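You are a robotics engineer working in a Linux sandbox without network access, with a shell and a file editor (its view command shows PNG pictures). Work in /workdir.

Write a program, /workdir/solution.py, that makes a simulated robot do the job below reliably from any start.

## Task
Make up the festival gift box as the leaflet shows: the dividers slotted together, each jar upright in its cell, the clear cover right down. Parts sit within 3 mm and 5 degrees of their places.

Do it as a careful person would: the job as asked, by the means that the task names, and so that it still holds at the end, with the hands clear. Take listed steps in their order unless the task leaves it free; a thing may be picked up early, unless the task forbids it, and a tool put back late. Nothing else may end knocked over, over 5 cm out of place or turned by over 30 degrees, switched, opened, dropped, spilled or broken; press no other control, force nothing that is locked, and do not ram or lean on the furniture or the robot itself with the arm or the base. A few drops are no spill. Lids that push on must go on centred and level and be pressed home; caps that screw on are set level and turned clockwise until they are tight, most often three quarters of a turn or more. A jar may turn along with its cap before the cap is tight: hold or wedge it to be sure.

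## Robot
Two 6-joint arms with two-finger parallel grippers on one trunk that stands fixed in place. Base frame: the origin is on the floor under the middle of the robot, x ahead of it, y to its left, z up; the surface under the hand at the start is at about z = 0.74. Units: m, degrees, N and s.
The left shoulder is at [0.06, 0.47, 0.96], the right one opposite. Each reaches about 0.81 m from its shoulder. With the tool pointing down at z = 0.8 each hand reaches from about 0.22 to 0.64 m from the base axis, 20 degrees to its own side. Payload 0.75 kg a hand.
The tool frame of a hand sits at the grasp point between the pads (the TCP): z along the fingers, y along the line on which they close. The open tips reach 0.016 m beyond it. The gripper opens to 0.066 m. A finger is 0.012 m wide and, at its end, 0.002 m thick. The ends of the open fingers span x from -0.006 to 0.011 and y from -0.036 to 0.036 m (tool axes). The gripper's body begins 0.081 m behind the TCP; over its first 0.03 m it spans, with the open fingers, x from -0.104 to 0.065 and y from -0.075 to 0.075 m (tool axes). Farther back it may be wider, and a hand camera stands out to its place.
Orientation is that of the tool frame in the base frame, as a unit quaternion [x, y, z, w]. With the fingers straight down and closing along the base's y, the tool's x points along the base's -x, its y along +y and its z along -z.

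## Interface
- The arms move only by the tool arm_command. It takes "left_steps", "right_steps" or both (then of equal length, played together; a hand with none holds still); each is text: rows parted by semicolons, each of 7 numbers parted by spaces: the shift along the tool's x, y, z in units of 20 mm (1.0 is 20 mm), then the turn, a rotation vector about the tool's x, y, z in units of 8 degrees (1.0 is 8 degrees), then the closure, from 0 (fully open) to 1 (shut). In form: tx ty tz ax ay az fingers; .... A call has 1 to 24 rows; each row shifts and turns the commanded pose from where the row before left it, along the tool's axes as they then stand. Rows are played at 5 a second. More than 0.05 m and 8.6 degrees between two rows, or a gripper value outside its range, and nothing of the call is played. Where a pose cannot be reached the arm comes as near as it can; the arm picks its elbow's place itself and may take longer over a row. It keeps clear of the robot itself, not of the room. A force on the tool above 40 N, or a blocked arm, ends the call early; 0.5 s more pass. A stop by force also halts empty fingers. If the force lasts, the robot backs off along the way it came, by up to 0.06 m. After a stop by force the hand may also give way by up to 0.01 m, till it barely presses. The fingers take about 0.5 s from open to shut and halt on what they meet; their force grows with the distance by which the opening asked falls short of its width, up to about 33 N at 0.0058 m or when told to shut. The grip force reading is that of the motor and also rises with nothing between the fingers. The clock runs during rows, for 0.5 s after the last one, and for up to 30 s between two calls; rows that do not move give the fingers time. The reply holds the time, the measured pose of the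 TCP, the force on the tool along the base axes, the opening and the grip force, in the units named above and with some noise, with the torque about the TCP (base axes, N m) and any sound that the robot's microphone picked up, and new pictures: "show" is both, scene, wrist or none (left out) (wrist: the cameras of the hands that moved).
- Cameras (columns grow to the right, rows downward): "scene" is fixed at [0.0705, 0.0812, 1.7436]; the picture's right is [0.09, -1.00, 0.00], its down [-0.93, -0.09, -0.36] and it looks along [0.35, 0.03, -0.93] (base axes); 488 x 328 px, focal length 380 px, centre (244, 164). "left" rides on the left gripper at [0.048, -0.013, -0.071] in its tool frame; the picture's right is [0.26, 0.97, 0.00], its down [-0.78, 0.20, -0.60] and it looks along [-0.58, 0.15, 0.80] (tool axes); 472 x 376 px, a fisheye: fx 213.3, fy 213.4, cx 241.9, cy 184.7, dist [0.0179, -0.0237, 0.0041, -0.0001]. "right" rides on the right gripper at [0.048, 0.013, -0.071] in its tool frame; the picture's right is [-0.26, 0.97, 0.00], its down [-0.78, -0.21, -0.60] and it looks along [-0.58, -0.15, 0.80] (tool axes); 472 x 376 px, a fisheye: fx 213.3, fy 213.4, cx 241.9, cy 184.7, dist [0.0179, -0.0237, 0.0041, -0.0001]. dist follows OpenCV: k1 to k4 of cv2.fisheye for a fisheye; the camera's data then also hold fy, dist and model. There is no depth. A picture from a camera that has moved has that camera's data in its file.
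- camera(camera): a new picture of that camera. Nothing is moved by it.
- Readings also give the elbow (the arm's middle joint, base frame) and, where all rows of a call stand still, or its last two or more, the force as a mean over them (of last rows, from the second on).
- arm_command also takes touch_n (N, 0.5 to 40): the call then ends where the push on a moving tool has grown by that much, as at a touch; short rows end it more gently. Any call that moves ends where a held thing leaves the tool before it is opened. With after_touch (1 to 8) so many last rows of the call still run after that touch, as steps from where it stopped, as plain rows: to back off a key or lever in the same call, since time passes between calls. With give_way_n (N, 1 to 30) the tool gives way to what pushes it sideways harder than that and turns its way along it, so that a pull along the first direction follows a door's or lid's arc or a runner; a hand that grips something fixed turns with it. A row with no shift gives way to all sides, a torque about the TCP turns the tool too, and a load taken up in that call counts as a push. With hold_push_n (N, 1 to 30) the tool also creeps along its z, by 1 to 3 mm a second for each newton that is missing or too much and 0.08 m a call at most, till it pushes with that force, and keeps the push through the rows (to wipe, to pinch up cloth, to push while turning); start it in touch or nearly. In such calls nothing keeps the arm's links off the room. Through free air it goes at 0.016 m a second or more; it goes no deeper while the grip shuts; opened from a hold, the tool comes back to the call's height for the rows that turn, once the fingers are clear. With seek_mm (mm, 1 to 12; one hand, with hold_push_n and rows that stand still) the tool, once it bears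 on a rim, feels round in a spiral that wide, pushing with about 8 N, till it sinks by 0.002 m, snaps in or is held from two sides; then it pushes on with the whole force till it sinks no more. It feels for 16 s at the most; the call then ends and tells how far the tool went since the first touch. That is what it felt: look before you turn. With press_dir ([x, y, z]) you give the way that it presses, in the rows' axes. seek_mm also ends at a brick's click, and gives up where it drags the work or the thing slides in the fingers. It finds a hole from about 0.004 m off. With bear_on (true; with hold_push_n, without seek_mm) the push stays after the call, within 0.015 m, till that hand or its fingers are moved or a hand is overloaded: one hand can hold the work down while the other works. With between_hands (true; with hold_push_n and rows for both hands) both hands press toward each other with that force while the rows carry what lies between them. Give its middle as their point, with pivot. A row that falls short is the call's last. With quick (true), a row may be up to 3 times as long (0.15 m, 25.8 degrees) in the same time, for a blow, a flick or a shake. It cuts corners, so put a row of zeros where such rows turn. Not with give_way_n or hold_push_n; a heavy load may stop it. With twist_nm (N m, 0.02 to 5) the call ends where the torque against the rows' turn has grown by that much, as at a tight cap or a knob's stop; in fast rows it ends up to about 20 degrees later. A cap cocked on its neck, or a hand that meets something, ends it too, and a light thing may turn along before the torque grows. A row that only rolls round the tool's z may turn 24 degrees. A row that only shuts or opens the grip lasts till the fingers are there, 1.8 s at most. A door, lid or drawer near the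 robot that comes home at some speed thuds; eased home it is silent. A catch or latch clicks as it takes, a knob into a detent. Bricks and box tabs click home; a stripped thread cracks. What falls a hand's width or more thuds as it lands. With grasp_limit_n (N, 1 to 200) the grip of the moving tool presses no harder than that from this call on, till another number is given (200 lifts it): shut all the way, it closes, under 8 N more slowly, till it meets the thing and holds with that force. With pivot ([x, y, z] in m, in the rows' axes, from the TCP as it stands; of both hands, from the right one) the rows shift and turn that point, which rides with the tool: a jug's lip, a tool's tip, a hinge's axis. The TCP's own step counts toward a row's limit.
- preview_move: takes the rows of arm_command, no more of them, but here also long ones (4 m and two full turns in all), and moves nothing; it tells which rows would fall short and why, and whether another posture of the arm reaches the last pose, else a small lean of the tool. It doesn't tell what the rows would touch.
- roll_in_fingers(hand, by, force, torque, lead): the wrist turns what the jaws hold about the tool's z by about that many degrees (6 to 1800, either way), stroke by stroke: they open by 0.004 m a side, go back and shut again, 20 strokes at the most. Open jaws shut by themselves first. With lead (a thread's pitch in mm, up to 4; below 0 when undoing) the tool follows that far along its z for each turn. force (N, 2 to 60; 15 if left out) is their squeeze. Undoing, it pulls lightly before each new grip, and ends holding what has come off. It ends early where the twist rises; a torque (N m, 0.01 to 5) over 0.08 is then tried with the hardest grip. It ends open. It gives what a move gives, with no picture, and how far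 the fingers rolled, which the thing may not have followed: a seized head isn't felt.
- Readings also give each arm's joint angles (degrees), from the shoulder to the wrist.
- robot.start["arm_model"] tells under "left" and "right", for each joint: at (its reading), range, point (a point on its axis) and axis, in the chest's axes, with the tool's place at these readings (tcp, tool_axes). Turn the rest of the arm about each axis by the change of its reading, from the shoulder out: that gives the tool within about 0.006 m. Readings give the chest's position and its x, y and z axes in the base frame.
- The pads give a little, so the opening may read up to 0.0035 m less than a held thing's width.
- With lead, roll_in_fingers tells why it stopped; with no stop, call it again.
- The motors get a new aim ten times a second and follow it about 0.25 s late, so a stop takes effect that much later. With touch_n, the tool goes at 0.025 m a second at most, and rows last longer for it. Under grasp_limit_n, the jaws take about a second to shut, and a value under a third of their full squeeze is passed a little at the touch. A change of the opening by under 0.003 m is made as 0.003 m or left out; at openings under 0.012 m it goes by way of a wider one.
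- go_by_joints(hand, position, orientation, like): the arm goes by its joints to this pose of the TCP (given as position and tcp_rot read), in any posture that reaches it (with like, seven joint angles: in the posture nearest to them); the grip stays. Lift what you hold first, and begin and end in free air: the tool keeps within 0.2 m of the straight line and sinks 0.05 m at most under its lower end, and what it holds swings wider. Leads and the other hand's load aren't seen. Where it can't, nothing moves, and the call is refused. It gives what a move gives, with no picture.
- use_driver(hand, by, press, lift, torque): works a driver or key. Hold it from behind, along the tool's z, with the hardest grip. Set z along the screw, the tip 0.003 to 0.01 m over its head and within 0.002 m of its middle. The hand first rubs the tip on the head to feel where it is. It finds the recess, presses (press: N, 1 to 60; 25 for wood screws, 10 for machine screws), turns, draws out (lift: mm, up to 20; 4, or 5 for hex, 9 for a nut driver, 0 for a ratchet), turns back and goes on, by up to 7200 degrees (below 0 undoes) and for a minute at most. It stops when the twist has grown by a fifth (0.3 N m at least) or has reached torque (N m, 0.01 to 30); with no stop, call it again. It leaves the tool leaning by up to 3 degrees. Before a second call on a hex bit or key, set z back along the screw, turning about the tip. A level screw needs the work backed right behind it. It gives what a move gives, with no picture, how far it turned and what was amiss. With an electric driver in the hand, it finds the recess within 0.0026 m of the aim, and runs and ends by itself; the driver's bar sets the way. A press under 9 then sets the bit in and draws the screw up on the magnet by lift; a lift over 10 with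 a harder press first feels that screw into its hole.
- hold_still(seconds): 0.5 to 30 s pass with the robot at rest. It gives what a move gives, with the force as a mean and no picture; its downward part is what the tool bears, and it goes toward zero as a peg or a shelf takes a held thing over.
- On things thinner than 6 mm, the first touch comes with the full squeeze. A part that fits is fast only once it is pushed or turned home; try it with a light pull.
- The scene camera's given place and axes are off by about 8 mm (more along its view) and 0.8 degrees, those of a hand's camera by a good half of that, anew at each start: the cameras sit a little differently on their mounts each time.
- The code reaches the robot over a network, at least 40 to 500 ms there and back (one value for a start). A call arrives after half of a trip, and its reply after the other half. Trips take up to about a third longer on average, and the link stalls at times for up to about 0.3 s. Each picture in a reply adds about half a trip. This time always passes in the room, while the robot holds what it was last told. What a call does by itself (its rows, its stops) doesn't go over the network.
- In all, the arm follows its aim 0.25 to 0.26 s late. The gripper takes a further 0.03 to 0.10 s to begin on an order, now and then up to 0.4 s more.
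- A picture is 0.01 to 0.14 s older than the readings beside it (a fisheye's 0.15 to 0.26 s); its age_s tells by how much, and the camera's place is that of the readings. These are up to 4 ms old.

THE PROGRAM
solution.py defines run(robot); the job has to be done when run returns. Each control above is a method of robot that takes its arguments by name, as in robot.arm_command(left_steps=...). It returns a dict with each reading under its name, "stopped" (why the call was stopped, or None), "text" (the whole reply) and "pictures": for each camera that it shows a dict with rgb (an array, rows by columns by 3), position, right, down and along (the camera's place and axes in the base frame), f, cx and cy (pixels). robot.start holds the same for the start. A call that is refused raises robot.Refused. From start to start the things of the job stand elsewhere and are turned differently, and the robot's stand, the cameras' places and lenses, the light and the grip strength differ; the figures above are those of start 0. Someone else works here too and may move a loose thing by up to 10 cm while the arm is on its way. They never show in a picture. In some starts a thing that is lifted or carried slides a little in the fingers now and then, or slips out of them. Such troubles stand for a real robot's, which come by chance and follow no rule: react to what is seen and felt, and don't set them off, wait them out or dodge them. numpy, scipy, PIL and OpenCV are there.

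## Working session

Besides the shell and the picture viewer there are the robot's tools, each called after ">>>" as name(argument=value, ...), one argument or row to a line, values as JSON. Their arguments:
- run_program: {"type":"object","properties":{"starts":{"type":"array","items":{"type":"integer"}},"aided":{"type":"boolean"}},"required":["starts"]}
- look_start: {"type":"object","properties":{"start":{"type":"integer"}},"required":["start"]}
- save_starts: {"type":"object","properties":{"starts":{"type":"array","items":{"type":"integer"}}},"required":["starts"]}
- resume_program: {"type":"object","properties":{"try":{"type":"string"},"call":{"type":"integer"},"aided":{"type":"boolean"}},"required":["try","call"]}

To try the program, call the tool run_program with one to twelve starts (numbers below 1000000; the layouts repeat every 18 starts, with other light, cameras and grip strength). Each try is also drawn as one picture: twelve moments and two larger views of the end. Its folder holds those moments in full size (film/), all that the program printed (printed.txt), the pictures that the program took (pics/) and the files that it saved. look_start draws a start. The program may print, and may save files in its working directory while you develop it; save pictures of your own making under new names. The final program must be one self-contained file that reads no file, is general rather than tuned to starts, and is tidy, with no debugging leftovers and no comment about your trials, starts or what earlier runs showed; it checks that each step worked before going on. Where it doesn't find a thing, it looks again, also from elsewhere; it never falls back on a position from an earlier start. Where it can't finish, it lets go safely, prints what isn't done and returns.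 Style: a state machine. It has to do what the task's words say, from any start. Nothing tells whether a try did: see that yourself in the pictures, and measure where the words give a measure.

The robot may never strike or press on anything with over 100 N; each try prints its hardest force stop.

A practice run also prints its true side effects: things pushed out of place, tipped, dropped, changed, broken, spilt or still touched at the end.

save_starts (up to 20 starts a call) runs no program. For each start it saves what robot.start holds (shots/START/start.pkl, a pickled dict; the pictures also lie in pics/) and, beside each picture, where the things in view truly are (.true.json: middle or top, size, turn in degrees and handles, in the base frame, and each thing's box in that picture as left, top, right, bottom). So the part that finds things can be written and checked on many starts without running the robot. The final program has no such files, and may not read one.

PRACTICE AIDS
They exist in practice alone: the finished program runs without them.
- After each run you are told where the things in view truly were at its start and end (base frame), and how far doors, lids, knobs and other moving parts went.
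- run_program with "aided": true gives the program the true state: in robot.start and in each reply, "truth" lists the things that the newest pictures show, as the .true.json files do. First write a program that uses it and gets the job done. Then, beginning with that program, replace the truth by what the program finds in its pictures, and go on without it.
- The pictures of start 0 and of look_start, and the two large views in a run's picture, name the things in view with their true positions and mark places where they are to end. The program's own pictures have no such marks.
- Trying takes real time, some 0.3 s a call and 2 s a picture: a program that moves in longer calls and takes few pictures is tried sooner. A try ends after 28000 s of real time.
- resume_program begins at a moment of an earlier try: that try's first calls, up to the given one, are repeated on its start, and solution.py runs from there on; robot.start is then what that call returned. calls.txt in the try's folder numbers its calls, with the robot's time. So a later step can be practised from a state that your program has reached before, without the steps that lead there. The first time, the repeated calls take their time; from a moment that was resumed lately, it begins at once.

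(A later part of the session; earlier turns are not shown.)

```bash
cd /workdir && sed -n 295,445p src/60_job.py
```

```text
            if place is None or arm.miss(raised(place @ hold, height)) > 4 + height / 2:
                raise Trouble("a thing is not where it was")
        arm.grip(0, grasp_limit_n=force)
        note("grip", arm.width)
        if not widths[0] < arm.width < widths[1]:
            raise Trouble("the grip missed")
        load.origin, load.width, load.held = arm.tool(), arm.width, inv(arm.tool()) @ place
        load.held[1, 3] -= apply(load.held, hold[:3, 3])[1]
        self.load = load

    def goal(self, offset):
        """The tool's pose that brings the load to that offset from its seat."""
        return self.box @ self.load.seat @ offset @ inv(self.load.held)

    def offset(self):
        return inv(self.box @ self.load.seat) @ self.load.arm.tool() @ self.load.held

    def watch(self):
        """Looks at the box and the load; returns the load's offset from its seat."""
        load = self.load
        views = [arm.view() for arm in (load.watcher, load.arm) if arm]
        boxes = [self.see_box(view) for view in views]
        if any(box is None for box in boxes):
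            raise Trouble("the box is not where it was")
        tool, covariance = load.arm.tool(views[-1].q), load.slip
        for view, box in zip(views, boxes):
            box = inv(camera_of(view)) @ box
            to_camera = box @ inv(self.box) @ tool
            model = Screened(load.model, self.box_solid(), box) if load.watcher else load.model
            fit = self.fit(view, model, to_camera @ load.held, covariance, 0.4)
            if fit is None and view is views[0]:
                covariance = 9 * covariance
                fit = self.fit(view, model, to_camera @ load.held, covariance, 0.27)
            if fit is not None:
                load.held = inv(to_camera) @ fit.pose
                covariance = np.linalg.inv(np.linalg.inv(covariance) + fit.info)
            elif view is views[0]:
                note("UNSEEN")
                break
        note("offset", to_six(self.offset()) / np.repeat([MM, DEG], 3), to_six(load.held)[:3] / MM)
        return self.offset()

    def hover(self, offset, within):
        """Brings the load to that offset from its seat, in free air."""
        arm = self.load.arm
        for _ in range(5):
            self.travel(arm, self.goal(offset), within)
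            if self.load.watcher:
                self.post(self.load.watcher)
            self.watch()
            if arm.miss(self.goal(offset)) < 1.5 * within + 0.5:
                return
        raise Trouble("the part does not come to its place")

    def nudge(self, *offsets, step=5):
        """A slow move in which the load may touch; returns where it has got to."""
        self.load.arm.move(*map(self.goal, offsets), step=step, free=False)
        self.scene.loosen("box", 1)
        return self.watch()

    def release(self, opening):
        arm = self.load.arm
        arm.grip(opening)
        self.load = None
        self.scene.loosen("box", 1.5)
        arm.rise(45)
        arm.opening = OPEN
        return arm

    # ---- states

    def survey(self):
        for arm in self.arms:
            view = arm.view(self.start)
            self.scene.measure_fingers(view)
            self.see_all(view)
        self.search("the box and the board", lambda: len(self.scene.found) == 2)
        for arm, turns in ((self.right, (-30, 25)), (self.left, (40, -40))):
            if arm is self.right:
                self.see_all(self.look(arm, apply(self.scene.where("board"), [0.04, 0, 0.04]), 280, -15))
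            elif self.jars:
                self.see_all(self.look(arm, np.mean([point for _, point in self.jars], 0), 260))
            for turn in turns:
                self.see_all(self.look(arm, self.scene.where("box")[:3, 3], 250, turn))
        self.search("the jars", lambda: len(self.jars) >= 8)
        (x, y), size, angle = cv2.minAreaRect(np.float32([point[:2] / MM for _, point in self.jars]))
        self.tray = rectangle(flat(x * MM, y * MM, 0, angle * DEG), np.array(size) / 2 + TRAY_MARGIN)
        return self.pull_box

    def strain(self, box):
        """The largest lean that the hands need for a box in that place."""
        board = self.scene.where("board")
        leans = [self.divider_hand(board @ rack_place(k), box @ divider_seat(k))[0] for k in range(4)]
        leans.append(self.lean_for(self.right, [self.right.facing(box @ flat(0, 0, 0, 45 * DEG), 90 * DEG)], BOW, 50) * 0.7)
        corner = self.left.facing(box @ lid_seat(5), 90 * DEG)
        return max(*leans, self.lean_for(self.left, [corner], 0 * UP, 60))

    def work_place(self, box):
        """A free place on the table in which both hands reach the box well."""
        fixed = np.vstack([self.tray, rectangle(self.scene.where("board"), BOARD_HALF)])
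        things = np.vstack([fixed] + [rectangle(pose(point), np.full(2, JAR_RADIUS)) for _, point in self.jars]
                           + ([] if self.cover is None else [rectangle(self.cover, COVER_HALF)]))
        places = []
        for yaw in np.arange(-12, 31, 6) * DEG:
            nearest = fixed[:, 0].min() + PLINTH * MM * (abs(np.cos(yaw)) + abs(np.sin(yaw)))
            for x in nearest + np.array([0, 15, 30, 60]) * MM:
                places += [flat(x, y, TABLE_Z, yaw) for y in np.arange(-0.1, 0.25, 0.008)]
        places = [place for place in places if gap(place, things) > 12]
        places.sort(key=lambda t: self.strain(t) + (0.3 * apart(t, box) - 2 * min(gap(t, things), 30)) * MM)
        for place in places:
            if all(gap(between(box, place, share), things) > min(5, gap(box, things)) for share in (0.25, 0.5, 0.75)):
                return place
        return box

    def pull_box(self):
        """Draws the box by a wall to where the hands reach it well."""
        box = self.scene.where("box")
        goal = self.work_place(box)
        note("goal", xyy(goal), self.strain(goal) / DEG, self.strain(box) / DEG)
        options = []
        for side, step, arm in itertools.product(range(4), (0, -1, 1), self.arms):
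            turn = flat(0, 0, 0, side * 90 * DEG)
            if tuple(apply(turn, [-1, step, 0])[:2].round()) not in [CELLS[k][1] for k in self.filled]:
                wall = inv(box) @ arm.facing(box @ turn @ flat(-WALL_MIDDLE * MM, step * PITCH * MM, RIM * MM, 90 * DEG))
                lean = self.lean_for(arm, [box @ wall, goal @ wall], 0 * UP, 50)
                options.append((lean + (abs(step) + (side > 0)) * 20 * DEG, lean, arm, wall))
        if self.strain(box) < self.strain(goal) + 5 * DEG or self.pulls >= 5 or not options:
            return self.next_part
        self.pulls += 1
        _, lean, arm, wall = min(options, key=lambda option: option[0])
        hold = grasp(wall[:3, 3], yaw_of(wall), lean, 15)
        self.pick(Load(arm, None, None, None, None), box, hold, lambda view, _: self.see_box(view), 30, 25, (5, 11))
        held, self.load = self.load.held, None
        arm.move(raised(goal @ inv(held), 1), step=10, free=False)
        arm.grip(30)
        self.scene.put("box", arm.tool() @ held, 10)
        arm.rise(40)
        arm.opening = OPEN
        if self.see_box(self.look(arm, self.scene.where("box")[:3, 3], 220)) is None:
            raise Trouble("the box is not where it was drawn")
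        return self.pull_box

    def next_part(self):
        self.box = self.scene.where("box")
        if len(self.seated) < 4:
            return self.check_divider if self.unchecked else self.fetch_divider
        if self.unchecked or self.covered:
            return self.finish if self.covered else self.check_cover
        if self.astray() is not None:
            return self.centre_jar
        if len(self.filled) < len(CELLS):
```

```bash
cd /workdir && cat src/10_geometry.py src/25_plan.py src/30_things.py
```

```text
import itertools

import cv2
import numpy as np
from scipy.spatial.transform import Rotation

MM = 1e-3
DEG = np.pi / 180
TABLE_Z = 0.74
UP = np.array([0.0, 0.0, 1.0])


# ---------------------------------------------------------------- poses

def rot(vector):
    return cv2.Rodrigues(np.asarray(vector, float))[0]


def rotvec(matrix):
    return Rotation.from_matrix(matrix).as_rotvec()


def pose(position=(0, 0, 0), rotation=None):
    out = np.eye(4)
    out[:3, 3] = position
    if rotation is not None:
        out[:3, :3] = rotation
    return out


def flat(x, y, z=0.0, yaw=0.0):
    """A level pose."""
    return pose((x, y, z), rot(UP * yaw))


def raised(t, height):
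    return pose(UP * height * MM) @ t


def inv(t):
    return pose(-t[:3, :3].T @ t[:3, 3], t[:3, :3].T)


def apply(t, points):
    return np.asarray(points, float) @ t[:3, :3].T + t[:3, 3]


def to_pose(six):
    return pose(six[:3], rot(six[3:]))


def to_six(t):
    return np.r_[t[:3, 3], rotvec(t[:3, :3])]


def yaw_of(t):
    return np.arctan2(t[1, 0], t[0, 0])


def wrap(angle, period=2 * np.pi):
    return (angle + period / 2) % period - period / 2


def unit(v):
    return v / (np.linalg.norm(v, axis=-1, keepdims=True) + 1e-12)


def ramp(x, zero, one):
    return np.clip((x - zero) / (one - zero), 0, 1)


def hand_down(heading=0.0, lean=0.0):
    """Fingers down with the camera looking towards heading; lean brings the wrist to the camera's side."""
    return rot(UP * heading) @ np.diag([-1.0, 1.0, -1.0]) @ rot([0, -lean, 0])


# ---------------------------------------------------------------- searching the table from above

CELL = 2.5 * MM
PLAN_X, PLAN_Y = np.arange(0.15, 0.78, CELL), np.arange(-0.56, 0.60, CELL)


def plan(view, camera, image, height):
    """The image as it lies on the level plane that many mm over the table, and where that plane is seen."""
    x, y = np.meshgrid(PLAN_X, PLAN_Y, indexing="ij")
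    pixels = view.pixels(apply(inv(camera), np.stack([x, y, np.full_like(x, TABLE_Z + height * MM)], -1)))
    seen = view.sample(view.open, pixels)
    return view.sample(image, pixels) * seen, seen


def footprint(view, camera, image, heights):
    """1 where the image is set at all of these heights, -1 where it is clear at any, 0 where unseen."""
    plans = [plan(view, camera, image, height) for height in heights]
    return np.min([value for value, _ in plans], 0) - np.max([seen - value for value, seen in plans], 0)


def search(evidence, shape, size, yaws):
    """Score (1 at best) and level pose at which shape(x, y), in mm and within size, suits the evidence best."""
    axis = np.arange(-int(size * MM / CELL), int(size * MM / CELL) + 1) * CELL / MM
    x, y = np.meshgrid(axis, axis, indexing="ij")
    best = (-9.0, None)
    for yaw in yaws:
        c, s = np.cos(yaw), np.sin(yaw)
        kernel = shape(c * x + s * y, c * y - s * x).astype(np.float32)
        kernel /= 2 * np.where(kernel > 0, kernel[kernel > 0].sum(), -kernel[kernel < 0].sum())
        _, score, _, (j, i) = cv2.minMaxLoc(cv2.filter2D(evidence, -1, kernel, borderType=cv2.BORDER_CONSTANT))
        if score > best[0]:
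            best = (score, flat(PLAN_X[i], PLAN_Y[j], TABLE_Z, yaw))
    return best


# ---------------------------------------------------------------- the things (mm)

PLINTH, PLINTH_TOP = 94.0, 4.0
WALL_IN, GROOVE_END, WALL_OUT, RIM, FLOOR = 78.4, 82.3, 85.7, 35.0, 5.0
GROOVE_AT, GROOVE_WIDTH = 26.62, 4.1


def quarter_turns(blocks):
    out = []
    for k in range(4):
        turn = rot(UP * k * 90 * DEG).round()
        out += [(turn @ low, turn @ high, paint) for low, high, paint in blocks]
    return out


def box_blocks():
    a, b = GROOVE_AT - GROOVE_WIDTH / 2, GROOVE_AT + GROOVE_WIDTH / 2
    side = [((GROOVE_END, -WALL_OUT, PLINTH_TOP), (WALL_OUT, WALL_OUT, RIM), "red")]
    side += [((WALL_IN, y0, FLOOR), (GROOVE_END, y1, RIM - 0.3), "red")
             for y0, y1 in ((-GROOVE_END, -b), (-a, a), (b, WALL_IN))]
    return quarter_turns(side) + [((-PLINTH, -PLINTH, 0), (PLINTH, PLINTH, PLINTH_TOP), "red"),
                                  ((-GROOVE_END, -GROOVE_END, 1), (GROOVE_END, GROOVE_END, FLOOR), "red")]


def search_box(view, camera, before=None):
    """The box's rough pose, turned by quarters to be nearest to the one before."""
    def shape(x, y):
        r = np.maximum(np.abs(x), np.abs(y))
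        return 1.0 * ((r > 74) & (r < 88)) - 1.0 * ((r > 93) & (r < 108))

    score, place = search(footprint(view, camera, view.mask("red"), (2, RIM)), shape, 150, np.arange(-45, 45, 3) * DEG)
    if score < 0.3:
        return None
    yaw = 0.0 if before is None else yaw_of(before)
    return flat(*place[:3, 3], yaw + wrap(yaw_of(place) - yaw, 90 * DEG))


class Fingers:
    """The outlines of the two fingertips in the tool's frame."""

    OUTLINE = np.array([(14.7, 12.6, -13.6), (8.4, 0.3, 16.4), (-1.4, -0.1, 15.5), (-11.6, 2.6, -14.5)])

    def __init__(self, opening):
        points, tangents = [], []
        for side in (1, -1):
            corners = (self.OUTLINE + [0, opening / 2, 0]) * [1, side, 1] * MM
            for a, b, count in zip(corners, corners[1:], (14, 6, 14)):
                points += list(np.linspace(a, b, count + 2)[1:-1])
                tangents += [unit(b - a) * side] * count
        self.points, self.tangents = np.array(points), np.array(tangents)

    def match(self, view, t, reach):
        def suits(sides):
            before, behind = sides(view.open)
            return ramp(behind - before, 0.2, 0.7)

        at, normals = view.across(apply(t, self.points), self.tangents @ t[:3, :3].T)
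        matches = Matches(view, self.points, at, normals, find_steps(view, at, normals, reach, suits, clear=False))
        matches.expected = len(at)
        return matches


LENGTH, THICKNESS, HEIGHT, SLOT_WIDTH = 163.0, 3.0, 28.0, 4.6
BOARD_HALF, BOARD_TOP, RAIL_TOP = np.array([170.0, 100.0]), 10.0, 19.0
RACK = (-150.0, -115.0, -80.0, -45.0)


def divider_blocks(slots_up):
    """A divider lies along its x; its origin is the middle of its lower edge."""
    a, b, t = GROOVE_AT - SLOT_WIDTH / 2, GROOVE_AT + SLOT_WIDTH / 2, THICKNESS / 2
    whole, cut = ((0, HEIGHT / 2), (HEIGHT / 2, HEIGHT))[::1 if slots_up else -1]
    spans = [(-LENGTH / 2, LENGTH / 2, whole), (-LENGTH / 2, -b, cut), (-a, a, cut), (b, LENGTH / 2, cut)]
    return [((x0, -t, z0), (x1, t, z1), "card") for x0, x1, (z0, z1) in spans]


def top_edge(view, t):
    """For the divider with this pose in the camera's frame: how much of its top edge looks gold,
    and how clearly both slots break that edge (each 0 to 1)."""
    along, aside = np.meshgrid(np.arange(-10, 10.1, 0.5), np.arange(-2, 2.1, 0.5))
    beside, golds, breaks = np.abs(along[0]) > 5, [], []
    for middle in (-GROOVE_AT, GROOVE_AT):
        pixels = view.pixels(apply(t, np.stack([along + middle, aside, 0 * along + HEIGHT], -1) * MM))
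        gold, light = view.sample(view.mask("gold"), pixels), view.sample(view.value, pixels)
        row = (gold * light)[:, beside].mean(1).argmax()
        trend = np.polyval(np.polyfit(along[0, beside], light[row, beside], 1), along[0])
        golds.append(gold[row, beside].mean())
        breaks.append(np.abs(light[row] / np.maximum(trend, 0.01) - 1)[~beside].max())
    return np.mean(golds), min(breaks)


def board_blocks(racked):
    """The board with the dividers that stand in those places of its rack."""
    blocks = [((*-BOARD_HALF, 0), (*BOARD_HALF, BOARD_TOP), "wood")]
    for k in racked:
        blocks.append(((RACK[k] - THICKNESS / 2, -LENGTH / 2, RAIL_TOP),
                       (RACK[k] + THICKNESS / 2, LENGTH / 2, BOARD_TOP + HEIGHT), "gold"))
    return blocks


def search_board(view, camera, before=None):
    def shape(x, y):
        r = np.maximum(np.abs(x) - BOARD_HALF[0], np.abs(y) - BOARD_HALF[1])
        return 1.0 * ((r > -30) & (r < -2)) - 1.0 * ((r > 4) & (r < 24))

    evidence = footprint(view, camera, np.maximum(view.mask("wood"), view.mask("gold")), (2, BOARD_TOP))
    score, place = search(evidence, shape, 230, np.arange(-44, 45, 2) * DEG)
    return place if score > 0.3 else None


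JAR_RADIUS, JAR_HEIGHT, LID_HEIGHT, RING_RADIUS, TRAY_FLOOR, TRAY_MARGIN = 22.0, 52.0, 14.0, 18.3, 4.0, 42.0


class Lid:
    """A jar's lid with its white ring; the origin is the middle of its top."""

    def __init__(self, paint):
        self.paint = paint
        angles = np.arange(48) * 2 * np.pi / 48
        self.outward = np.c_[np.cos(angles), np.sin(angles), np.zeros(48)]
        self.tangents = np.cross(UP, self.outward)

    def match(self, view, t, reach):
        def suits(sides):
            inside, outside = sides(view.mask(self.paint))
            return ramp(inside - outside, 0.2, 0.7)

        eye, tangents = inv(t)[:3, 3], self.tangents @ t[:3, :3].T
        near = self.outward @ eye > JAR_RADIUS * MM
        points = (self.outward * JAR_RADIUS - UP * np.where(near, LID_HEIGHT, 0.5)[:, None]) * MM
        at, normals = view.across(apply(t, points), tangents)
        matches = Matches(view, points, at, normals, find_steps(view, at, normals, reach, suits), 0.3)
        if reach <= 5:
            points = self.outward * RING_RADIUS * MM
            at, normals = view.across(apply(t, points), tangents)
            half_width = np.clip(1.1 * MM * view.focal[0] / np.linalg.norm(eye), 1.5, 3.5)
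            found = find_lines(view, view.paleness, at, normals, reach, half_width, 0.02)
            matches += Matches(view, points, at, normals, found)
        return matches


class Packed:
    """The box together with the lids (paint, place in the box) of the jars that stand in it."""

    def __init__(self, box, lids):
        self.box, self.lids = box, lids

    def match(self, view, t, reach):
        matches = self.box.match(view, t, reach)
        for paint, point in self.lids:
            lid = Lid(paint).match(view, t @ pose(point), reach)
            lid.points, lid.weights = lid.points + point, 0.3 * lid.weights
            matches += lid
        return matches


def search_lids(view, camera, height):
    """Paints and rough places of the lids whose tops are about that many mm over the table."""
    axis = np.arange(-13, 14) * CELL / MM
    radius = np.hypot(*np.meshgrid(axis, axis))
    inside, around = 1.0 * (radius < 19), 1.0 * ((radius > 26) & (radius < 31))
    kernel = (inside / inside.sum() - 0.5 * around / around.sum()).astype(np.float32) / 1.5
    lids = []
    for paint in ("pink", "orange", "blue"):
        mask = cv2.morphologyEx(view.mask(paint), cv2.MORPH_CLOSE, disc(2))
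        scores = cv2.filter2D(footprint(view, camera, mask, (height - 9, height)), -1, kernel)
        for _ in range(6):
            _, score, _, (j, i) = cv2.minMaxLoc(scores)
            if score < 0.45:
                break
            lids.append((score, paint, np.array([PLAN_X[i], PLAN_Y[j], TABLE_Z + height * MM])))
            cv2.circle(scores, (j, i), 15, 0, -1)
    return [lid[1:] for lid in sorted(lids, key=lambda lid: -lid[0])]


class FallenJar:
    """Finds a jar that stands or lies anyhow, by laying its coloured surface over pictures from several sides."""

    def __init__(self, paint, standing):
        self.paint, self.standing, self.pictures = paint, standing, []
        outward = Lid(paint).outward[::2]
        parts = [(outward * JAR_RADIUS - UP * depth, outward, 4) for depth in np.arange(2, JAR_HEIGHT, 4)]
        parts += [(outward * radius - UP * depth, 0 * outward + UP * side, 4 * radius / JAR_RADIUS)
                  for radius in (4, 8, 12, 16, 20) for depth, side in ((0, 1), (JAR_HEIGHT, -1))]
        self.points = np.vstack([points for points, _, _ in parts]) * MM
        self.normals = np.vstack([normals * area for _, normals, area in parts])
        self.on_lid = self.points[:, 2] > -LID_HEIGHT * MM

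    def add(self, view, camera):
        """Takes in a picture, less the fingers and the jars that are known to stand."""
        free = view.open.copy()
        for top in self.standing:
            hull = cv2.convexHull(view.pixels(apply(inv(camera), top + 1.1 * self.points + UP * MM)).astype(np.int32))
            cv2.fillConvexPoly(free, hull, 0)
        lid, body = (cv2.morphologyEx(view.mask(paint), cv2.MORPH_CLOSE, disc(2)) for paint in (self.paint, "card"))
        signs = np.dstack([2 * lid - 1, body * (1 - lid) - 0.5 - 0.5 * lid])
        self.pictures.append((view, camera, signs * free[..., None]))

    def rate(self, tops, axes):
        """For each guess how well it covers the jar's colours, and what it would get if they were all as it expects."""
        across = unit(np.cross(axes, [0.6, 0.8, 0]))
        frames = np.stack([across, np.cross(axes, across), axes], 1)
        points, normals = tops[:, None] + self.points @ frames, self.normals @ frames
        scores, best = 0, 0
        for view, camera, signs in self.pictures:
            rays = camera[:3, 3] - points
            areas = np.maximum((rays * normals).sum(-1), 0) / np.linalg.norm(rays, axis=-1) ** 3
            found = view.sample(signs, view.pixels(apply(inv(camera), points)))
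            scores = scores + (areas * np.where(self.on_lid, found[..., 0], found[..., 1])).sum(1)
            best = best + areas @ np.where(self.on_lid, 1, 0.5)
        return scores - best * ramp(TABLE_Z - points[..., 2].min(1), 2 * MM, 20 * MM), best

    def refine(self, middle, axis, doubt, swing):
        """Share and pose of the best guess with the lid's middle within about `doubt` mm and its axis within `swing`."""
        random, mean = np.random.RandomState(0), np.r_[middle, axis]
        covariance = np.diag(np.repeat([doubt * MM, swing], 3) ** 2)
        for _ in range(12):
            guesses = random.multivariate_normal(mean, covariance, 200)
            axes = guesses[:, 3:] = unit(guesses[:, 3:])
            scores, best = self.rate(guesses[:, :3] + axes * LID_HEIGHT / 2 * MM, axes)
            chosen = np.argsort(-scores)[:25]
            mean, covariance = guesses[chosen].mean(0), 0.3 * covariance + np.cov(guesses[chosen].T)
        axis = unit(mean[3:])
        tilt = rot(unit(np.cross(UP, axis)) * np.arccos(axis[2]))
        return (scores / best)[chosen].mean(), pose(mean[:3] + axis * LID_HEIGHT / 2 * MM, tilt)

    def search(self):
        """The pose of the jar's top, or None."""
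        heights = np.arange(20, 110, 10)
        votes = np.array([sum(plan(view, camera, signs[..., 0].copy(), height)[0] for view, camera, signs in self.pictures)
                          for height in heights])
        votes = np.array([cv2.GaussianBlur(layer, (0, 0), 3) for layer in votes])
        finds = []
        for _ in range(3):
            k, i, j = np.unravel_index(votes.argmax(), votes.shape)
            finds.append(self.refine([PLAN_X[i], PLAN_Y[j], TABLE_Z + heights[k] * MM], UP / 2, 10, 1))
            votes[:, max(i - 12, 0):i + 12, max(j - 12, 0):j + 12] = -9
        share, place = max(finds, key=lambda find: find[0])
        note("fallen", [round(f[0], 2) for f in finds], place[:3, 3] / MM, place[:3, 2])
        return place if share > 0.3 else None


COVER_HALF, COVER_TOP, RIBBON_HALF, BOW_TOP = 89.5, 57.4, 5.3, 79.0


class Cover:
    """The clear cover's gold edges and ribbons; the origin is the middle of its lower rim."""

    def __init__(self):
        h, top, r = COVER_HALF, COVER_TOP, RIBBON_HALF
        self.wires = self.samples([((h, -h, top), (h, h, top), 32)])
        self.ribbons = self.samples([((24, -r, top), (h, -r, top), 12), ((h, r, top), (24, r, top), 12)])

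    @staticmethod
    def samples(segments):
        points, tangents = [], []
        for k in range(4):
            for a, b, count in segments:
                a, b = np.array([a, b]) @ rot(UP * k * 90 * DEG).T * MM
                points += list(np.linspace(a, b, count + 2)[1:-1])
                tangents += [unit(b - a)] * count
        return np.array(points), np.array(tangents)

    def match(self, view, t, reach):
        def suits(sides):
            inside, outside = sides(view.mask("gold"))
            return ramp(inside - outside, 0.2, 0.7)

        points, tangents = self.ribbons
        at, normals = view.across(apply(t, points), tangents @ t[:3, :3].T)
        matches = Matches(view, points, at, normals, find_steps(view, at, normals, reach, suits))
        points, tangents = self.wires
        at, normals = view.across(apply(t, points), tangents @ t[:3, :3].T)
        half_width = np.clip(1.6 * MM * view.focal[0] / np.linalg.norm(t[:3, 3]), 2, 3.5)
        found = find_lines(view, view.yellowness, at, normals, reach, half_width, 0.05)
        return matches + Matches(view, points, at, normals, found)


def search_cover(view, camera, height):
    """The rough pose of the cover whose rim is about that many mm over the table."""
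    def shape(x, y):
        across, along = np.minimum(np.abs(x), np.abs(y)), np.maximum(np.abs(x), np.abs(y))
        return (along < 85) * (1.0 * ((across < 5) | (np.hypot(x, y) < 12)) - 1.0 * ((across > 11) & (along > 30)
                                                                                    & (across < 24)))

    evidence = footprint(view, camera, view.mask("gold"), (height + COVER_TOP,))
    score, place = search(evidence, shape, 100, np.arange(-45, 45, 3) * DEG)
    return pose(UP * height * MM) @ place if score > 0.25 else None
```

```bash
cd /workdir && cat src/20_view.py; cat build.py dbg.py fj.py test_putback.py skip.py dv.py
```

```text
# ---------------------------------------------------------------- pictures

# Hue (degrees, in log chromaticity against the table's colour), its half width, and the saturation range.
PAINTS = {
    "red": (11, 17, 0.22, 9.0),
    "pink": (33, 14, 0.25, 0.9),
    "orange": (-33, 14, 0.40, 9.0),
    "wood": (-60, 24, 0.16, 9.0),
    "gold": (-82, 14, 0.42, 9.0),
    "card": (-63, 34, 0.28, 9.0),
    "blue": (122, 24, 0.28, 9.0),
}


def disc(radius):
    return cv2.getStructuringElement(cv2.MORPH_ELLIPSE, (2 * radius + 1, 2 * radius + 1))


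class View:
    """One picture with its lens and soft colour masks."""

    def __init__(self, picture, white=None):
        self.rgb = picture["rgb"].astype(np.float32)
        self.height, self.width = self.rgb.shape[:2]
        self.focal = np.array([picture["f"], picture.get("fy", picture["f"])])
        self.centre = np.array([picture["cx"], picture["cy"]]) - 0.5
        self.dist = picture.get("dist")
        u, _, vt = np.linalg.svd(np.array([picture["right"], picture["down"], picture["along"]]).T)
        self.read_pose = pose(picture["position"], u @ vt)
        self.soft = cv2.GaussianBlur(self.rgb, (0, 0), 0.6)
        self.white = self.table_colour() if white is None else white
        log = np.log((self.soft + 4) / (self.white + 4))
        a, b = log[..., 0] - log[..., 1], log[..., 2] - log[..., 1]
        self.hue, self.saturation = np.degrees(np.arctan2(b, a)), np.hypot(a, b)
        self.value = (self.soft / self.white).max(-1)
        self.paleness = (self.soft / self.white).min(-1).astype(np.float32)
        self.yellowness = (-a - b).astype(np.float32)
        self.masks = {}
        self.open = self.unhidden()

    def pixels(self, points):
        """Camera-frame points to pixels."""
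        if self.dist is None:
            return points[..., :2] / np.maximum(points[..., 2:], 1e-3) * self.focal + self.centre
        r = np.maximum(np.hypot(points[..., 0], points[..., 1]), 1e-9)
        theta = np.minimum(np.arctan2(r, points[..., 2]), 1.6)
        return points[..., :2] * (theta * self.stretch(theta) / r)[..., None] * self.focal + self.centre

    def rays(self, pixels):
        m = (np.asarray(pixels, float) - self.centre) / self.focal
        if self.dist is None:
            return unit(np.concatenate([m, np.ones_like(m[..., :1])], -1))
        theta = radius = np.maximum(np.linalg.norm(m, axis=-1), 1e-9)
        for _ in range(6):
            theta = radius / self.stretch(theta)
        return np.concatenate([m * (np.sin(theta) / radius)[..., None], np.cos(theta)[..., None]], -1)

    def stretch(self, theta):
        k, t2 = self.dist, theta * theta
        return 1 + t2 * (k[0] + t2 * (k[1] + t2 * (k[2] + t2 * k[3])))

    def grid(self):
        return np.stack(np.meshgrid(np.arange(self.width), np.arange(self.height)), -1)

    def table_colour(self):
        """The commonest bright, nearly grey colour where the table should be."""
        rays = self.rays(self.grid()[::3, ::3]) @ self.read_pose[:3, :3].T
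        eye = self.read_pose[:3, 3]
        spots = eye + rays * ((TABLE_Z - eye[2]) / np.minimum(rays[..., 2], -1e-3))[..., None]
        colours = self.soft[::3, ::3][(np.abs(spots[..., 0] - 0.47) < 0.17) & (np.abs(spots[..., 1]) < 0.55)]
        colours = colours[np.ptp(colours, axis=1) < 0.3 * colours[:, 1]]
        colours = colours[colours[:, 1] > 0.65 * np.percentile(colours[:, 1], 90)]
        return np.median(colours, axis=0)

    def unhidden(self):
        """1 where the picture shows the room, 0 on the black fingers and outside the lens' circle."""
        if self.dist is None:
            return np.ones(self.rgb.shape[:2], np.float32)
        grid = self.grid()
        dark = (self.value < 0.42) & (self.saturation < 0.3) | (self.value < 0.06)
        dark &= grid[..., 1] > 95
        dark = cv2.morphologyEx(dark.astype(np.uint8), cv2.MORPH_OPEN, np.ones((3, 3), np.uint8))
        outside = np.linalg.norm(grid - np.array([self.width, self.height]) / 2, axis=-1) > 0.478 * self.width
        return (1 - np.maximum(dark, outside)).astype(np.float32)

    def mask(self, paint):
        if paint not in self.masks:
            hue, spread, low, high = PAINTS[paint]
            mask = (ramp(np.abs(wrap(self.hue - hue, 360)), spread + 4, spread - 4)
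                    * ramp(self.saturation, 0.7 * low, 1.3 * low)
                    * (self.saturation < high) * (self.value > 0.06)).astype(np.float32)
            if paint == "red":
                # The gold band round the box counts as box.
                closed = cv2.morphologyEx(mask, cv2.MORPH_CLOSE, disc(9))
                mask = np.maximum(mask, closed * ramp(self.saturation, 0.2, 0.3)).astype(np.float32)
            self.masks[paint] = mask
        return self.masks[paint]

    @staticmethod
    def sample(image, pixels):
        """Bilinear samples; zero outside the picture."""
        count = pixels.size // 2
        padded = np.zeros((max(1, -(-count // 1024)) * 1024, 2), np.float32)
        padded[:count] = pixels.reshape(-1, 2)
        out = cv2.remap(image, padded.reshape(-1, 1024, 2), None, cv2.INTER_LINEAR)
        return out.reshape((-1,) + image.shape[2:])[:count].reshape(pixels.shape[:-1] + image.shape[2:])

    def across(self, points, tangents):
        """Pixels of camera-frame points, and the picture's normals to their tangents."""
        at = self.pixels(points)
        along = unit(self.pixels(points + 1e-4 * tangents) - at)
        return at, np.c_[-along[:, 1], along[:, 0]]

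    def profiles(self, image, at, normals, offsets):
        along = np.c_[normals[:, 1], -normals[:, 0]][:, None]
        line = at[:, None] + offsets[None, :, None] * normals[:, None]
        return sum(self.sample(image, line + k * along) for k in (-1, 0, 1)) / 3


# ---------------------------------------------------------------- fitting models to edges

def best_peaks(strength, merit, offsets, reach):
    """For each profile the sub-pixel offset of its best peak, and whether it has one."""
    peak = np.zeros(strength.shape, bool)
    peak[:, 1:-1] = (strength[:, 1:-1] >= strength[:, :-2]) & (strength[:, 1:-1] > strength[:, 2:])
    score = peak * merit * (np.abs(offsets) <= reach) * np.exp(-0.5 * (offsets / (0.7 * reach)) ** 2)
    rows, k = np.arange(len(score)), np.clip(score.argmax(1), 1, len(offsets) - 2)
    a, b, c = strength[rows, k - 1], strength[rows, k], strength[rows, k + 1]
    step = offsets[1] - offsets[0]
    return offsets[k] + step / 2 * (a - c) / np.minimum(a - 2 * b + c, -1e-6), score[rows, k] > 0


def find_steps(view, at, normals, reach, suits, clear=True):
    """Looks along the normals for colour steps. suits(sides) rates each place, where sides(image) gives
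    the image's values just before and just behind it."""
    offsets = np.arange(-np.ceil(reach) - 3, np.ceil(reach) + 3.1, 0.5)
    colour = view.profiles(view.rgb, at, normals, offsets)
    slope = np.linalg.norm(colour[:, 2:] - colour[:, :-2], axis=-1)
    slope = (slope[:, 2:-4] + 2 * slope[:, 3:-3] + slope[:, 4:-2]) / 4

    def sides(image):
        values = view.profiles(image, at, normals, offsets)
        return values[:, :-8], values[:, 8:]

    merit = np.sqrt(slope) * (slope > 3.5) * suits(sides)
    if clear:
        merit *= np.minimum(*sides(view.open)) > 0.7
    return best_peaks(slope, merit, offsets[4:-4], reach)


def find_lines(view, image, at, normals, reach, half_width, least):
    """Looks along the normals for thin bright lines of the image."""
    gap = int(round(2 * half_width))
    offsets = np.arange(-np.ceil(reach) - 1 - gap / 2, np.ceil(reach) + 1.1 + gap / 2, 0.5)
    values = view.profiles(image, at, normals, offsets)
    middle, before, behind = values[:, gap:-gap], values[:, :-2 * gap], values[:, 2 * gap:]
    height = middle - np.maximum(before, behind)
    seen = view.profiles(view.open, at, normals, offsets)
    merit = np.sqrt(np.maximum(height, 0)) * (height > least)
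    merit *= np.minimum(seen[:, :-2 * gap], seen[:, 2 * gap:]) > 0.7
    return best_peaks(2 * middle - before - behind, merit, offsets[gap:-gap], reach)


class Matches:
    """Model points with the picture's edges that were found for them."""

    def __init__(self, view, points, at, normals, found, weights=1.0):
        shifts, good = found
        self.expected = int((view.sample(view.open, at) > 0.9).sum())
        self.points, self.normals = points[good], normals[good]
        self.targets = at[good] + shifts[good, None] * normals[good]
        self.weights = (weights * np.ones(len(points)))[good]

    def __add__(self, other):
        for name in ("points", "normals", "targets", "weights"):
            setattr(self, name, np.concatenate([getattr(self, name), getattr(other, name)]))
        self.expected += other.expected
        return self

    def keep(self, which):
        self.expected *= which.mean() if len(which) else 1
        for name in ("points", "normals", "targets", "weights"):
            setattr(self, name, getattr(self, name)[which])
        return self

    def residuals(self, view, t):
        return ((view.pixels(apply(t, self.points)) - self.targets) * self.normals).sum(1)


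class Fit:
    """A model's pose in the camera's frame, refined from a guess with a covariance.

    Corrections are shifts and turns in the model's own frame. `info` is what the picture alone tells."""

    def __init__(self, view, model, guess, covariance, reaches, start=None):
        prior = np.linalg.inv(covariance)
        self.six = np.zeros(6) if start is None else np.array(start, float)
        for reach in reaches:
            matches = model.match(view, guess @ to_pose(self.six), reach)
            scale = max(0.35, reach / 5)
            for _ in range(4):
                error = matches.residuals(view, guess @ to_pose(self.six))
                slopes = np.stack([matches.residuals(view, guess @ to_pose(self.six + step)) - error
                                   for step in np.eye(6) * 1e-6], 1) / 1e-6
                weights = matches.weights / (1 + (error / scale) ** 2) / (2.5 * scale) ** 2
                self.info = slopes.T @ (slopes * weights[:, None])
                self.pull = self.info @ self.six - slopes.T @ (weights * error)
                self.six = np.linalg.solve(self.info + prior, self.pull)
        self.pose = guess @ to_pose(self.six)
        self.matches = matches
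        self.errors = matches.residuals(view, self.pose)
        self.support = float(np.exp(-0.5 * (self.errors / 0.7) ** 2).sum())
        self.share = self.support / max(matches.expected, 1)
        self.surprise = float(self.six @ prior @ self.six)


def best_fit(view, model, guess, covariance, reaches, tries=1):
    """The best supported of several fits that begin at different places around the guess."""
    spread = np.linalg.cholesky(covariance)
    starts = np.random.RandomState(0).randn(tries, 6) @ spread.T * 0.8
    starts[0] = 0
    fits = [Fit(view, model, guess, covariance, reaches, start) for start in starts]
    return max(fits, key=lambda fit: fit.support - fit.surprise)


def spread(*sigmas, about=(0, 0, 0)):
    """A covariance from three sigmas in mm and three in degrees, for turns about that point."""
    lever = np.eye(6)
    lever[:3, 3:] = np.cross(about, np.eye(3)).T
    return lever @ np.diag((np.array(sigmas, float) * np.repeat([MM, DEG], 3)) ** 2) @ lever.T


class Solid:
    """Blocks (low corner, high corner in mm, paint) whose visible edges are fitted to pictures.

    Blocks without paint only hide things."""

    def __init__(self, blocks, spacing=4.0):
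        corners = np.array([block[:2] for block in blocks], float)
        self.low, self.high = corners.min(1) * MM, corners.max(1) * MM
        self.paints = np.array([block[2] for block in blocks] + [""])
        samples = []
        for low, high, paint in zip(self.low, self.high, self.paints):
            for axis in range(3 if paint else 0):
                count = int(np.ceil((high[axis] - low[axis]) / MM / spacing))
                count = count if count > 2 else count + 1
                for a in (low, high):
                    for b in (low, high):
                        row = np.zeros((count, 4))
                        row[:, axis] = np.linspace(low[axis], high[axis], count + 2)[1:-1]
                        row[:, (axis + 1) % 3], row[:, (axis + 2) % 3] = a[(axis + 1) % 3], b[(axis + 2) % 3]
                        row[:, 3] = axis
                        samples.append(row)
        samples = np.unique(np.vstack(samples).round(6), axis=0)
        self.points, self.tangents = samples[:, :3], np.eye(3)[samples[:, 3].astype(int)]

    def cast(self, eye, rays):
        """Distance, paint and face axis of the first block that each ray meets."""
        inverse = (1 / np.where(np.abs(rays) < 1e-9, 1e-9, rays)).astype(np.float32).T[:, :, None]
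        a = (self.low - eye).astype(np.float32).T[:, None] * inverse
        b = (self.high - eye).astype(np.float32).T[:, None] * inverse
        enter = np.minimum(a, b)
        first = enter.max(0)
        first[(first > np.maximum(a, b).min(0)) | (first < 0)] = 9
        rows, block = np.arange(len(rays)), first.argmin(1)
        distance = first[rows, block]
        return distance, np.where(distance < 9, block, -1), enter[:, rows, block].argmax(0)

    def match(self, view, t, reach):
        every = slice(None, None, 2 if reach > 4 else 1)
        points, tangents = self.points[every], self.tangents[every]
        at, normals = view.across(apply(t, points), tangents @ t[:3, :3].T)
        eye = inv(t)[:3, 3]
        distance = np.linalg.norm(points - eye, axis=1)
        keep = (np.abs(at - view.centre) < view.centre + reach).all(1)
        keep[keep] = self.cast(eye, unit(points[keep] - eye))[0] > distance[keep] - 0.3 * MM
        points, at, normals, distance = points[keep], at[keep], normals[keep], distance[keep]
        (da, ba, fa), (db, bb, fb) = (self.cast(eye, view.rays(at + k * normals) @ t[:3, :3]) for k in (-1.2, 1.2))
        pa, pb = self.paints[ba], self.paints[bb]
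        outline = pa != pb
        top_a = (fa == 2) & ((fb != 2) | (da < db - 8 * MM))
        top_b = (fb == 2) & ((fa != 2) | (db < da - 8 * MM))
        keep = outline | (top_a ^ top_b) & (pa != "") & (reach <= 8)
        keep &= np.minimum(da, db) > distance - 6 * MM
        keep &= ~((ba >= 0) & (pa == "") & (da < db)) & ~((bb >= 0) & (pb == "") & (db < da))
        front = np.where(pa == "", pb, np.where(pb == "", pa, np.where(da < db, pa, pb)))
        sign = np.where(outline, np.where(front == pa, 1, -1), np.where(top_a, 1, -1))[keep, None]
        weights = np.where(points[:, 2] > self.low[:, 2].min() + 7 * MM, 1.0, np.where(outline, 0.6, 0.15))[keep]
        outline, front = outline[keep, None], front[keep]

        def suits(sides):
            light_a, light_b = sides(view.value)
            merit = np.zeros(light_a.shape, np.float32)
            for paint in set(front):
                a, b = sides(view.mask(paint))
                rating = np.where(outline, ramp(sign * (a - b), 0.2, 0.7),
                                  (sign * (light_a - light_b) > 0.02) * ramp(np.minimum(a, b), 0.2, 0.6))
                merit += rating * (front == paint)[:, None]
            return merit

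        found = find_steps(view, at[keep], normals[keep], reach, suits)
        return Matches(view, points[keep], at[keep], normals[keep], found, weights)


class Screened:
    """A model of which only those points count that a solid (with its pose in the camera's frame) leaves in view."""

    def __init__(self, model, solid, place):
        self.model, self.solid, self.back = model, solid, inv(place)

    def match(self, view, t, reach):
        matches = self.model.match(view, t, reach)
        rays = apply(self.back @ t, matches.points) - UP * 2 * MM - self.back[:3, 3]
        return matches.keep(self.solid.cast(self.back[:3, 3], unit(rays))[0] > np.linalg.norm(rays, axis=1) - MM)
import glob,sys
def source(): return ''.join(open(f).read() for f in sorted(glob.glob('/workdir/src/*.py')))
if __name__=='__main__':
    s=source(); open('/workdir/lib.py','w').write(s)
    if len(sys.argv)>1:
        for f in sys.argv[1:]:
            if f!='final': s+='\n\n'+open(f).read()
        open('/workdir/solution.py','w').write(s)


import pickle, time, traceback
np.set_printoptions(suppress=True, precision=2, linewidth=200)
LOG = open('log.txt', 'w'); REC = []; CALLS = [0, 0.0]; LAST = {}
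def xyy(t): return np.r_[t[:3,3]/MM,yaw_of(t)/DEG].round(1)
def note(kind, *a):
    if len(a) == 2 and isinstance(a[0], View):
        v, f = a
        REC.append(dict(kind=kind, call=v.call, side=v.arm.side, meta=v.meta, white=v.white, q=v.q, errors=v.arm.errors.copy(), camera=camera_of(v), lens=v.arm.lens(),
                        opening=v.opening, pose=f.pose, guess=f.pose @ inv(to_pose(f.six)), share=f.share, info=f.info, points=f.matches.points, errs=f.errors, model=f.model, truth=v.truth))
        a = ('%s %s sh %.2f sup %.0f sur %.1f' % (v.arm.side[0], f.model, f.share, f.support, f.surprise), f.six / np.repeat([MM, DEG], 3), xyy(camera_of(v) @ f.pose))
        if kind == 'see' and f.model.startswith('Lid') and np.linalg.norm(f.pose[:3, 3]) > 0.16: return
    print(CALLS[0], '%.0f' % CALLS[1], kind, *[round(x, 2) if isinstance(x, float) else x for x in a], file=LOG, flush=True)
class Spy:
    def __init__(s, robot): s.r = robot; s.start = robot.start; s.Refused = robot.Refused; LAST['d'] = robot.start
    def __getattr__(s, name):
        def call(**kw):
            d = getattr(s.r, name)(**kw); CALLS[0] += 1; CALLS[1] = d.get('t', CALLS[1]); LAST['d'] = d
            if 'left_position' in d: LAST['r'] = d
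            if d.get('stopped'): note('STOP', d['stopped'], d['text'][:300].replace('\n', ' | '))
            elif name == 'arm_command' and not d['text'].startswith('t:'): note('TEXT', d['text'].split('\nt:')[0][:300])
            return d
        return call
_view, _move, _run, _fit = Arm.view, Arm.move, run, Fit.__init__
def fit_init(s, view, model, *a, **k):
    _fit(s, view, model, *a, **k); model = model.model if isinstance(model, Screened) else model; s.model = type(model).__name__ + (':' + model.paints[0] if isinstance(model, Solid) else ':' + getattr(model, 'paint', ''))
def view(s, reply=None):
    v = _view(s, reply); d = reply or LAST['d']; v.call = 0 if reply else CALLS[0]; v.truth = d.get('truth')
    v.meta = {k: x for k, x in d['pictures'][s.side].items() if k != 'rgb'}
    return v
def move(s, *t, **k):
    a = s.tool(); want = s.joints_for(t[-1], s.q) if np.linalg.norm(t[-1][:3,3]-a[:3,3]) < 0.1 else None; _move(s, *t, **k); b = s.tool(); MOVES[-1].update(want=want, free=k.get('free', True))
    note('move', s.side[0], '' if k.get('free', True) else 'C', '%.0f' % (np.linalg.norm(t[-1][:3,3]-a[:3,3])/MM), xyy(b)[:3], 'err', (b[:3,3]-t[-1][:3,3])/MM, rotvec(b[:3,:3]@t[-1][:3,:3].T)/DEG, 'F', LAST['r'][s.side+'_ft_force'])
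MOVES = []; _play = Arm.play
def play(s, commands, **k):
    m = dict(side=s.side, call=CALLS[0] + 1, q0=s.q.copy(), commands=np.array(commands), band=s.band.copy(), opening=s.opening, width=s.width); MOVES.append(m)
    try: _play(s, commands, **k)
    finally: m.update(q1=s.q.copy(), F=LAST['r'][s.side + '_ft_force'], M=LAST['r'][s.side + '_moment'], t=CALLS[1], stopped=s.stopped, cmd=s.command.copy())
Arm.view, Arm.move, Fit.__init__, Arm.play = view, move, fit_init, play
def run(robot):
    t0 = time.time()
    try:
        _run(Spy(robot))
    except Exception:
        note('CRASH', traceback.format_exc()); print(traceback.format_exc()[-600:])
    print('real %.0f cpu %.0f' % (time.time() - t0, time.process_time()))
    pickle.dump(REC, open('rec.pkl', 'wb')); pickle.dump(MOVES, open('moves.pkl', 'wb'))
from dv import *
def overlay(F,place,sc=1.5):
    ims=[]
    for v,cam,signs in F.pictures:
        im=big(v,sc); P=apply(place,F.points); N=F.normals@place[:3,:3].T; vis=((cam[:3,3]-P)*N).sum(1)>0
        px=v.pixels(apply(inv(cam),P)); c=px.mean(0)*sc
        dots(im,px[vis&F.on_lid][::2],(0,255,0),sc,0.7); dots(im,px[vis&~F.on_lid][::2],(0,255,255),sc,0.7)
        sg=cv2.resize(np.dstack([signs[...,0]*0.5+0.5,np.clip(signs[...,1]+0.5,0,1),signs[...,0]*0])*255,None,fx=sc,fy=sc).astype(np.uint8)
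        x,y=int(np.clip(c[0]-110,0,im.shape[1]-220)),int(np.clip(c[1]-110,0,im.shape[0]-220))
        ims+= [np.vstack([im[y:y+220,x:x+220],sg[y:y+220,x:x+220]])]
    return ims
def test(run,calls,paint):
    R=rec(run); rs=[[r for r in R if r['call']==c][-1] for c in calls]
    T={tuple(t['centre']):t for r in rs for t in r['truth'] if 'jar' in t['name'] and 'tray' not in t['name']}
    st=[np.array(t['centre'])+UP*0.026 for t in T.values() if t['tilt']<3]
    F=FallenJar(paint,st)
    for r in rs: F.add(view_of(run,r),r['camera'])
    t0=time.time(); p=F.search(); print(NOTES[-1],'%.1fs'%(time.time()-t0))
    if p is not None: print(' centre',apply(p,[0,0,-0.026])*1000,'tilt',np.degrees(np.arccos(p[2,2])))
    print(' true',[(t['centre'],t['tilt']) for t in T.values() if t['tilt']>=3])
    return overlay(F,p) if p is not None else []
if __name__=='__main__':
    ims=test('022_start204',(393,395,397),'blue')
    test('022_start204',(393,395,397),'pink'); test('022_start204',(393,395,397),'orange')
    mont(ims,'v/a.png',3,1)
DONE = set()
def wrap_state(name, count):
    old = getattr(Job, name)
    def state(s):
        key = (name, s.load.number)
        if key not in DONE and (s.load.number in count):
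            DONE.add(key); s.hover(pose(UP * 75 * MM), 5); note('PUTBACK', name); return s.put_back
        return old(s)
    state.__name__ = name; setattr(Job, name, state)
wrap_state('seat_divider', (0, 1, 2, 3)); wrap_state('seat_jar', (0,)); wrap_state('seat_cover', (None,))
_seat = Job.seat_jar
def seat_jar(s):
    if s.load.number in (2, 4, 6, 8) and ('drop', s.load.number) not in DONE:
        DONE.add(('drop', s.load.number)); arm = s.load.arm
        arm.rise(50); arm.grip(60); note('TESTDROP'); raise Trouble('test drop')
    return _seat(s)
Job.seat_jar = seat_jar
_init = Job.__init__
def init(s, robot):
    _init(s, robot); s.seated = [0, 1, 2, 3]
Job.__init__ = init
from lib import *
import pickle,json,time,glob
from PIL import Image
from mont import mont
np.set_printoptions(suppress=True,precision=2,linewidth=170)
def big(v,sc=2): return cv2.resize(v.rgb.astype(np.uint8),None,fx=sc,fy=sc,interpolation=cv2.INTER_CUBIC)
def dots(im,px,col,sc=2,r=1):
    for q in (px+0.5)*sc-0.5:
        if np.abs(q).max()<1e4: cv2.circle(im,(int(round(q[0]*16)),int(round(q[1]*16))),int(r*12),col,-1,cv2.LINE_AA,4)
    return im
def show(v,fits,sc=2):
    im=big(v,sc)
    for f in fits if isinstance(fits,(list,tuple)) else [fits]:
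        px=v.pixels(apply(f.pose,f.matches.points)); g=np.abs(f.errors)<0.8
        dots(im,px[g],(0,255,0),sc); dots(im,px[~g],(0,128,255),sc)
    return im
def truth(start,name):
    T={}
    for c in ['scene','left','right']:
        for t in json.load(open(f'/workdir/shots/{start%18}/pics/000_{c}.true.json'))['things']:
            if name in t['name']: T[tuple(t['centre'])]=t
    return [T[k] for k in sorted(T)]
class Fake:
    def __init__(s,start): s.start=start
def load(st): return pickle.load(open(f'/workdir/shots/{st}/start.pkl','rb'))
import lib
NOTES=[]
lib.note=lambda *a: NOTES.append(a)
U6=np.repeat([MM,DEG],3)
def xyy(t): return np.r_[t[:3,3]/MM,yaw_of(t)/DEG].round(1)
def tpose(st,name,k=0):
    t=truth(st,name)[k]; return flat(*t['centre'][:2],0.74,t['yaw']*DEG)
def rec(run): return pickle.load(open(f'/workdir/runs/{run}/rec.pkl','rb'))
def pic_file(run,call,side):
    if call==0: return f'/workdir/runs/{run}/pics/000_{side}.png'
    calls=[int(l.split()[0]) for l in open(f'/workdir/runs/{run}/calls.txt') if 'camera' in l]
    files=sorted((f for f in glob.glob(f'/workdir/runs/{run}/pics/*.png') if '/000_' not in f),key=lambda f:int(f.split('/')[-1].split('_')[0]))
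    return files[calls.index(call)]
def view_of(run,r):
    p=dict(r['meta']); p['rgb']=np.array(Image.open(pic_file(run,r['call'],r['side'])).convert('RGB')); return View(p,r['white'])
def show_rec(run,rs,sc=2):
    v=view_of(run,rs[0]); im=big(v,sc)
    for r in rs:
        px=v.pixels(apply(r['pose'],r['points'])); g=np.abs(r['errs'])<0.8
        dots(im,px[g],(0,255,0) if r['kind']!='held' else (0,255,255),sc); dots(im,px[~g],(0,64,255),sc)
    return im
```

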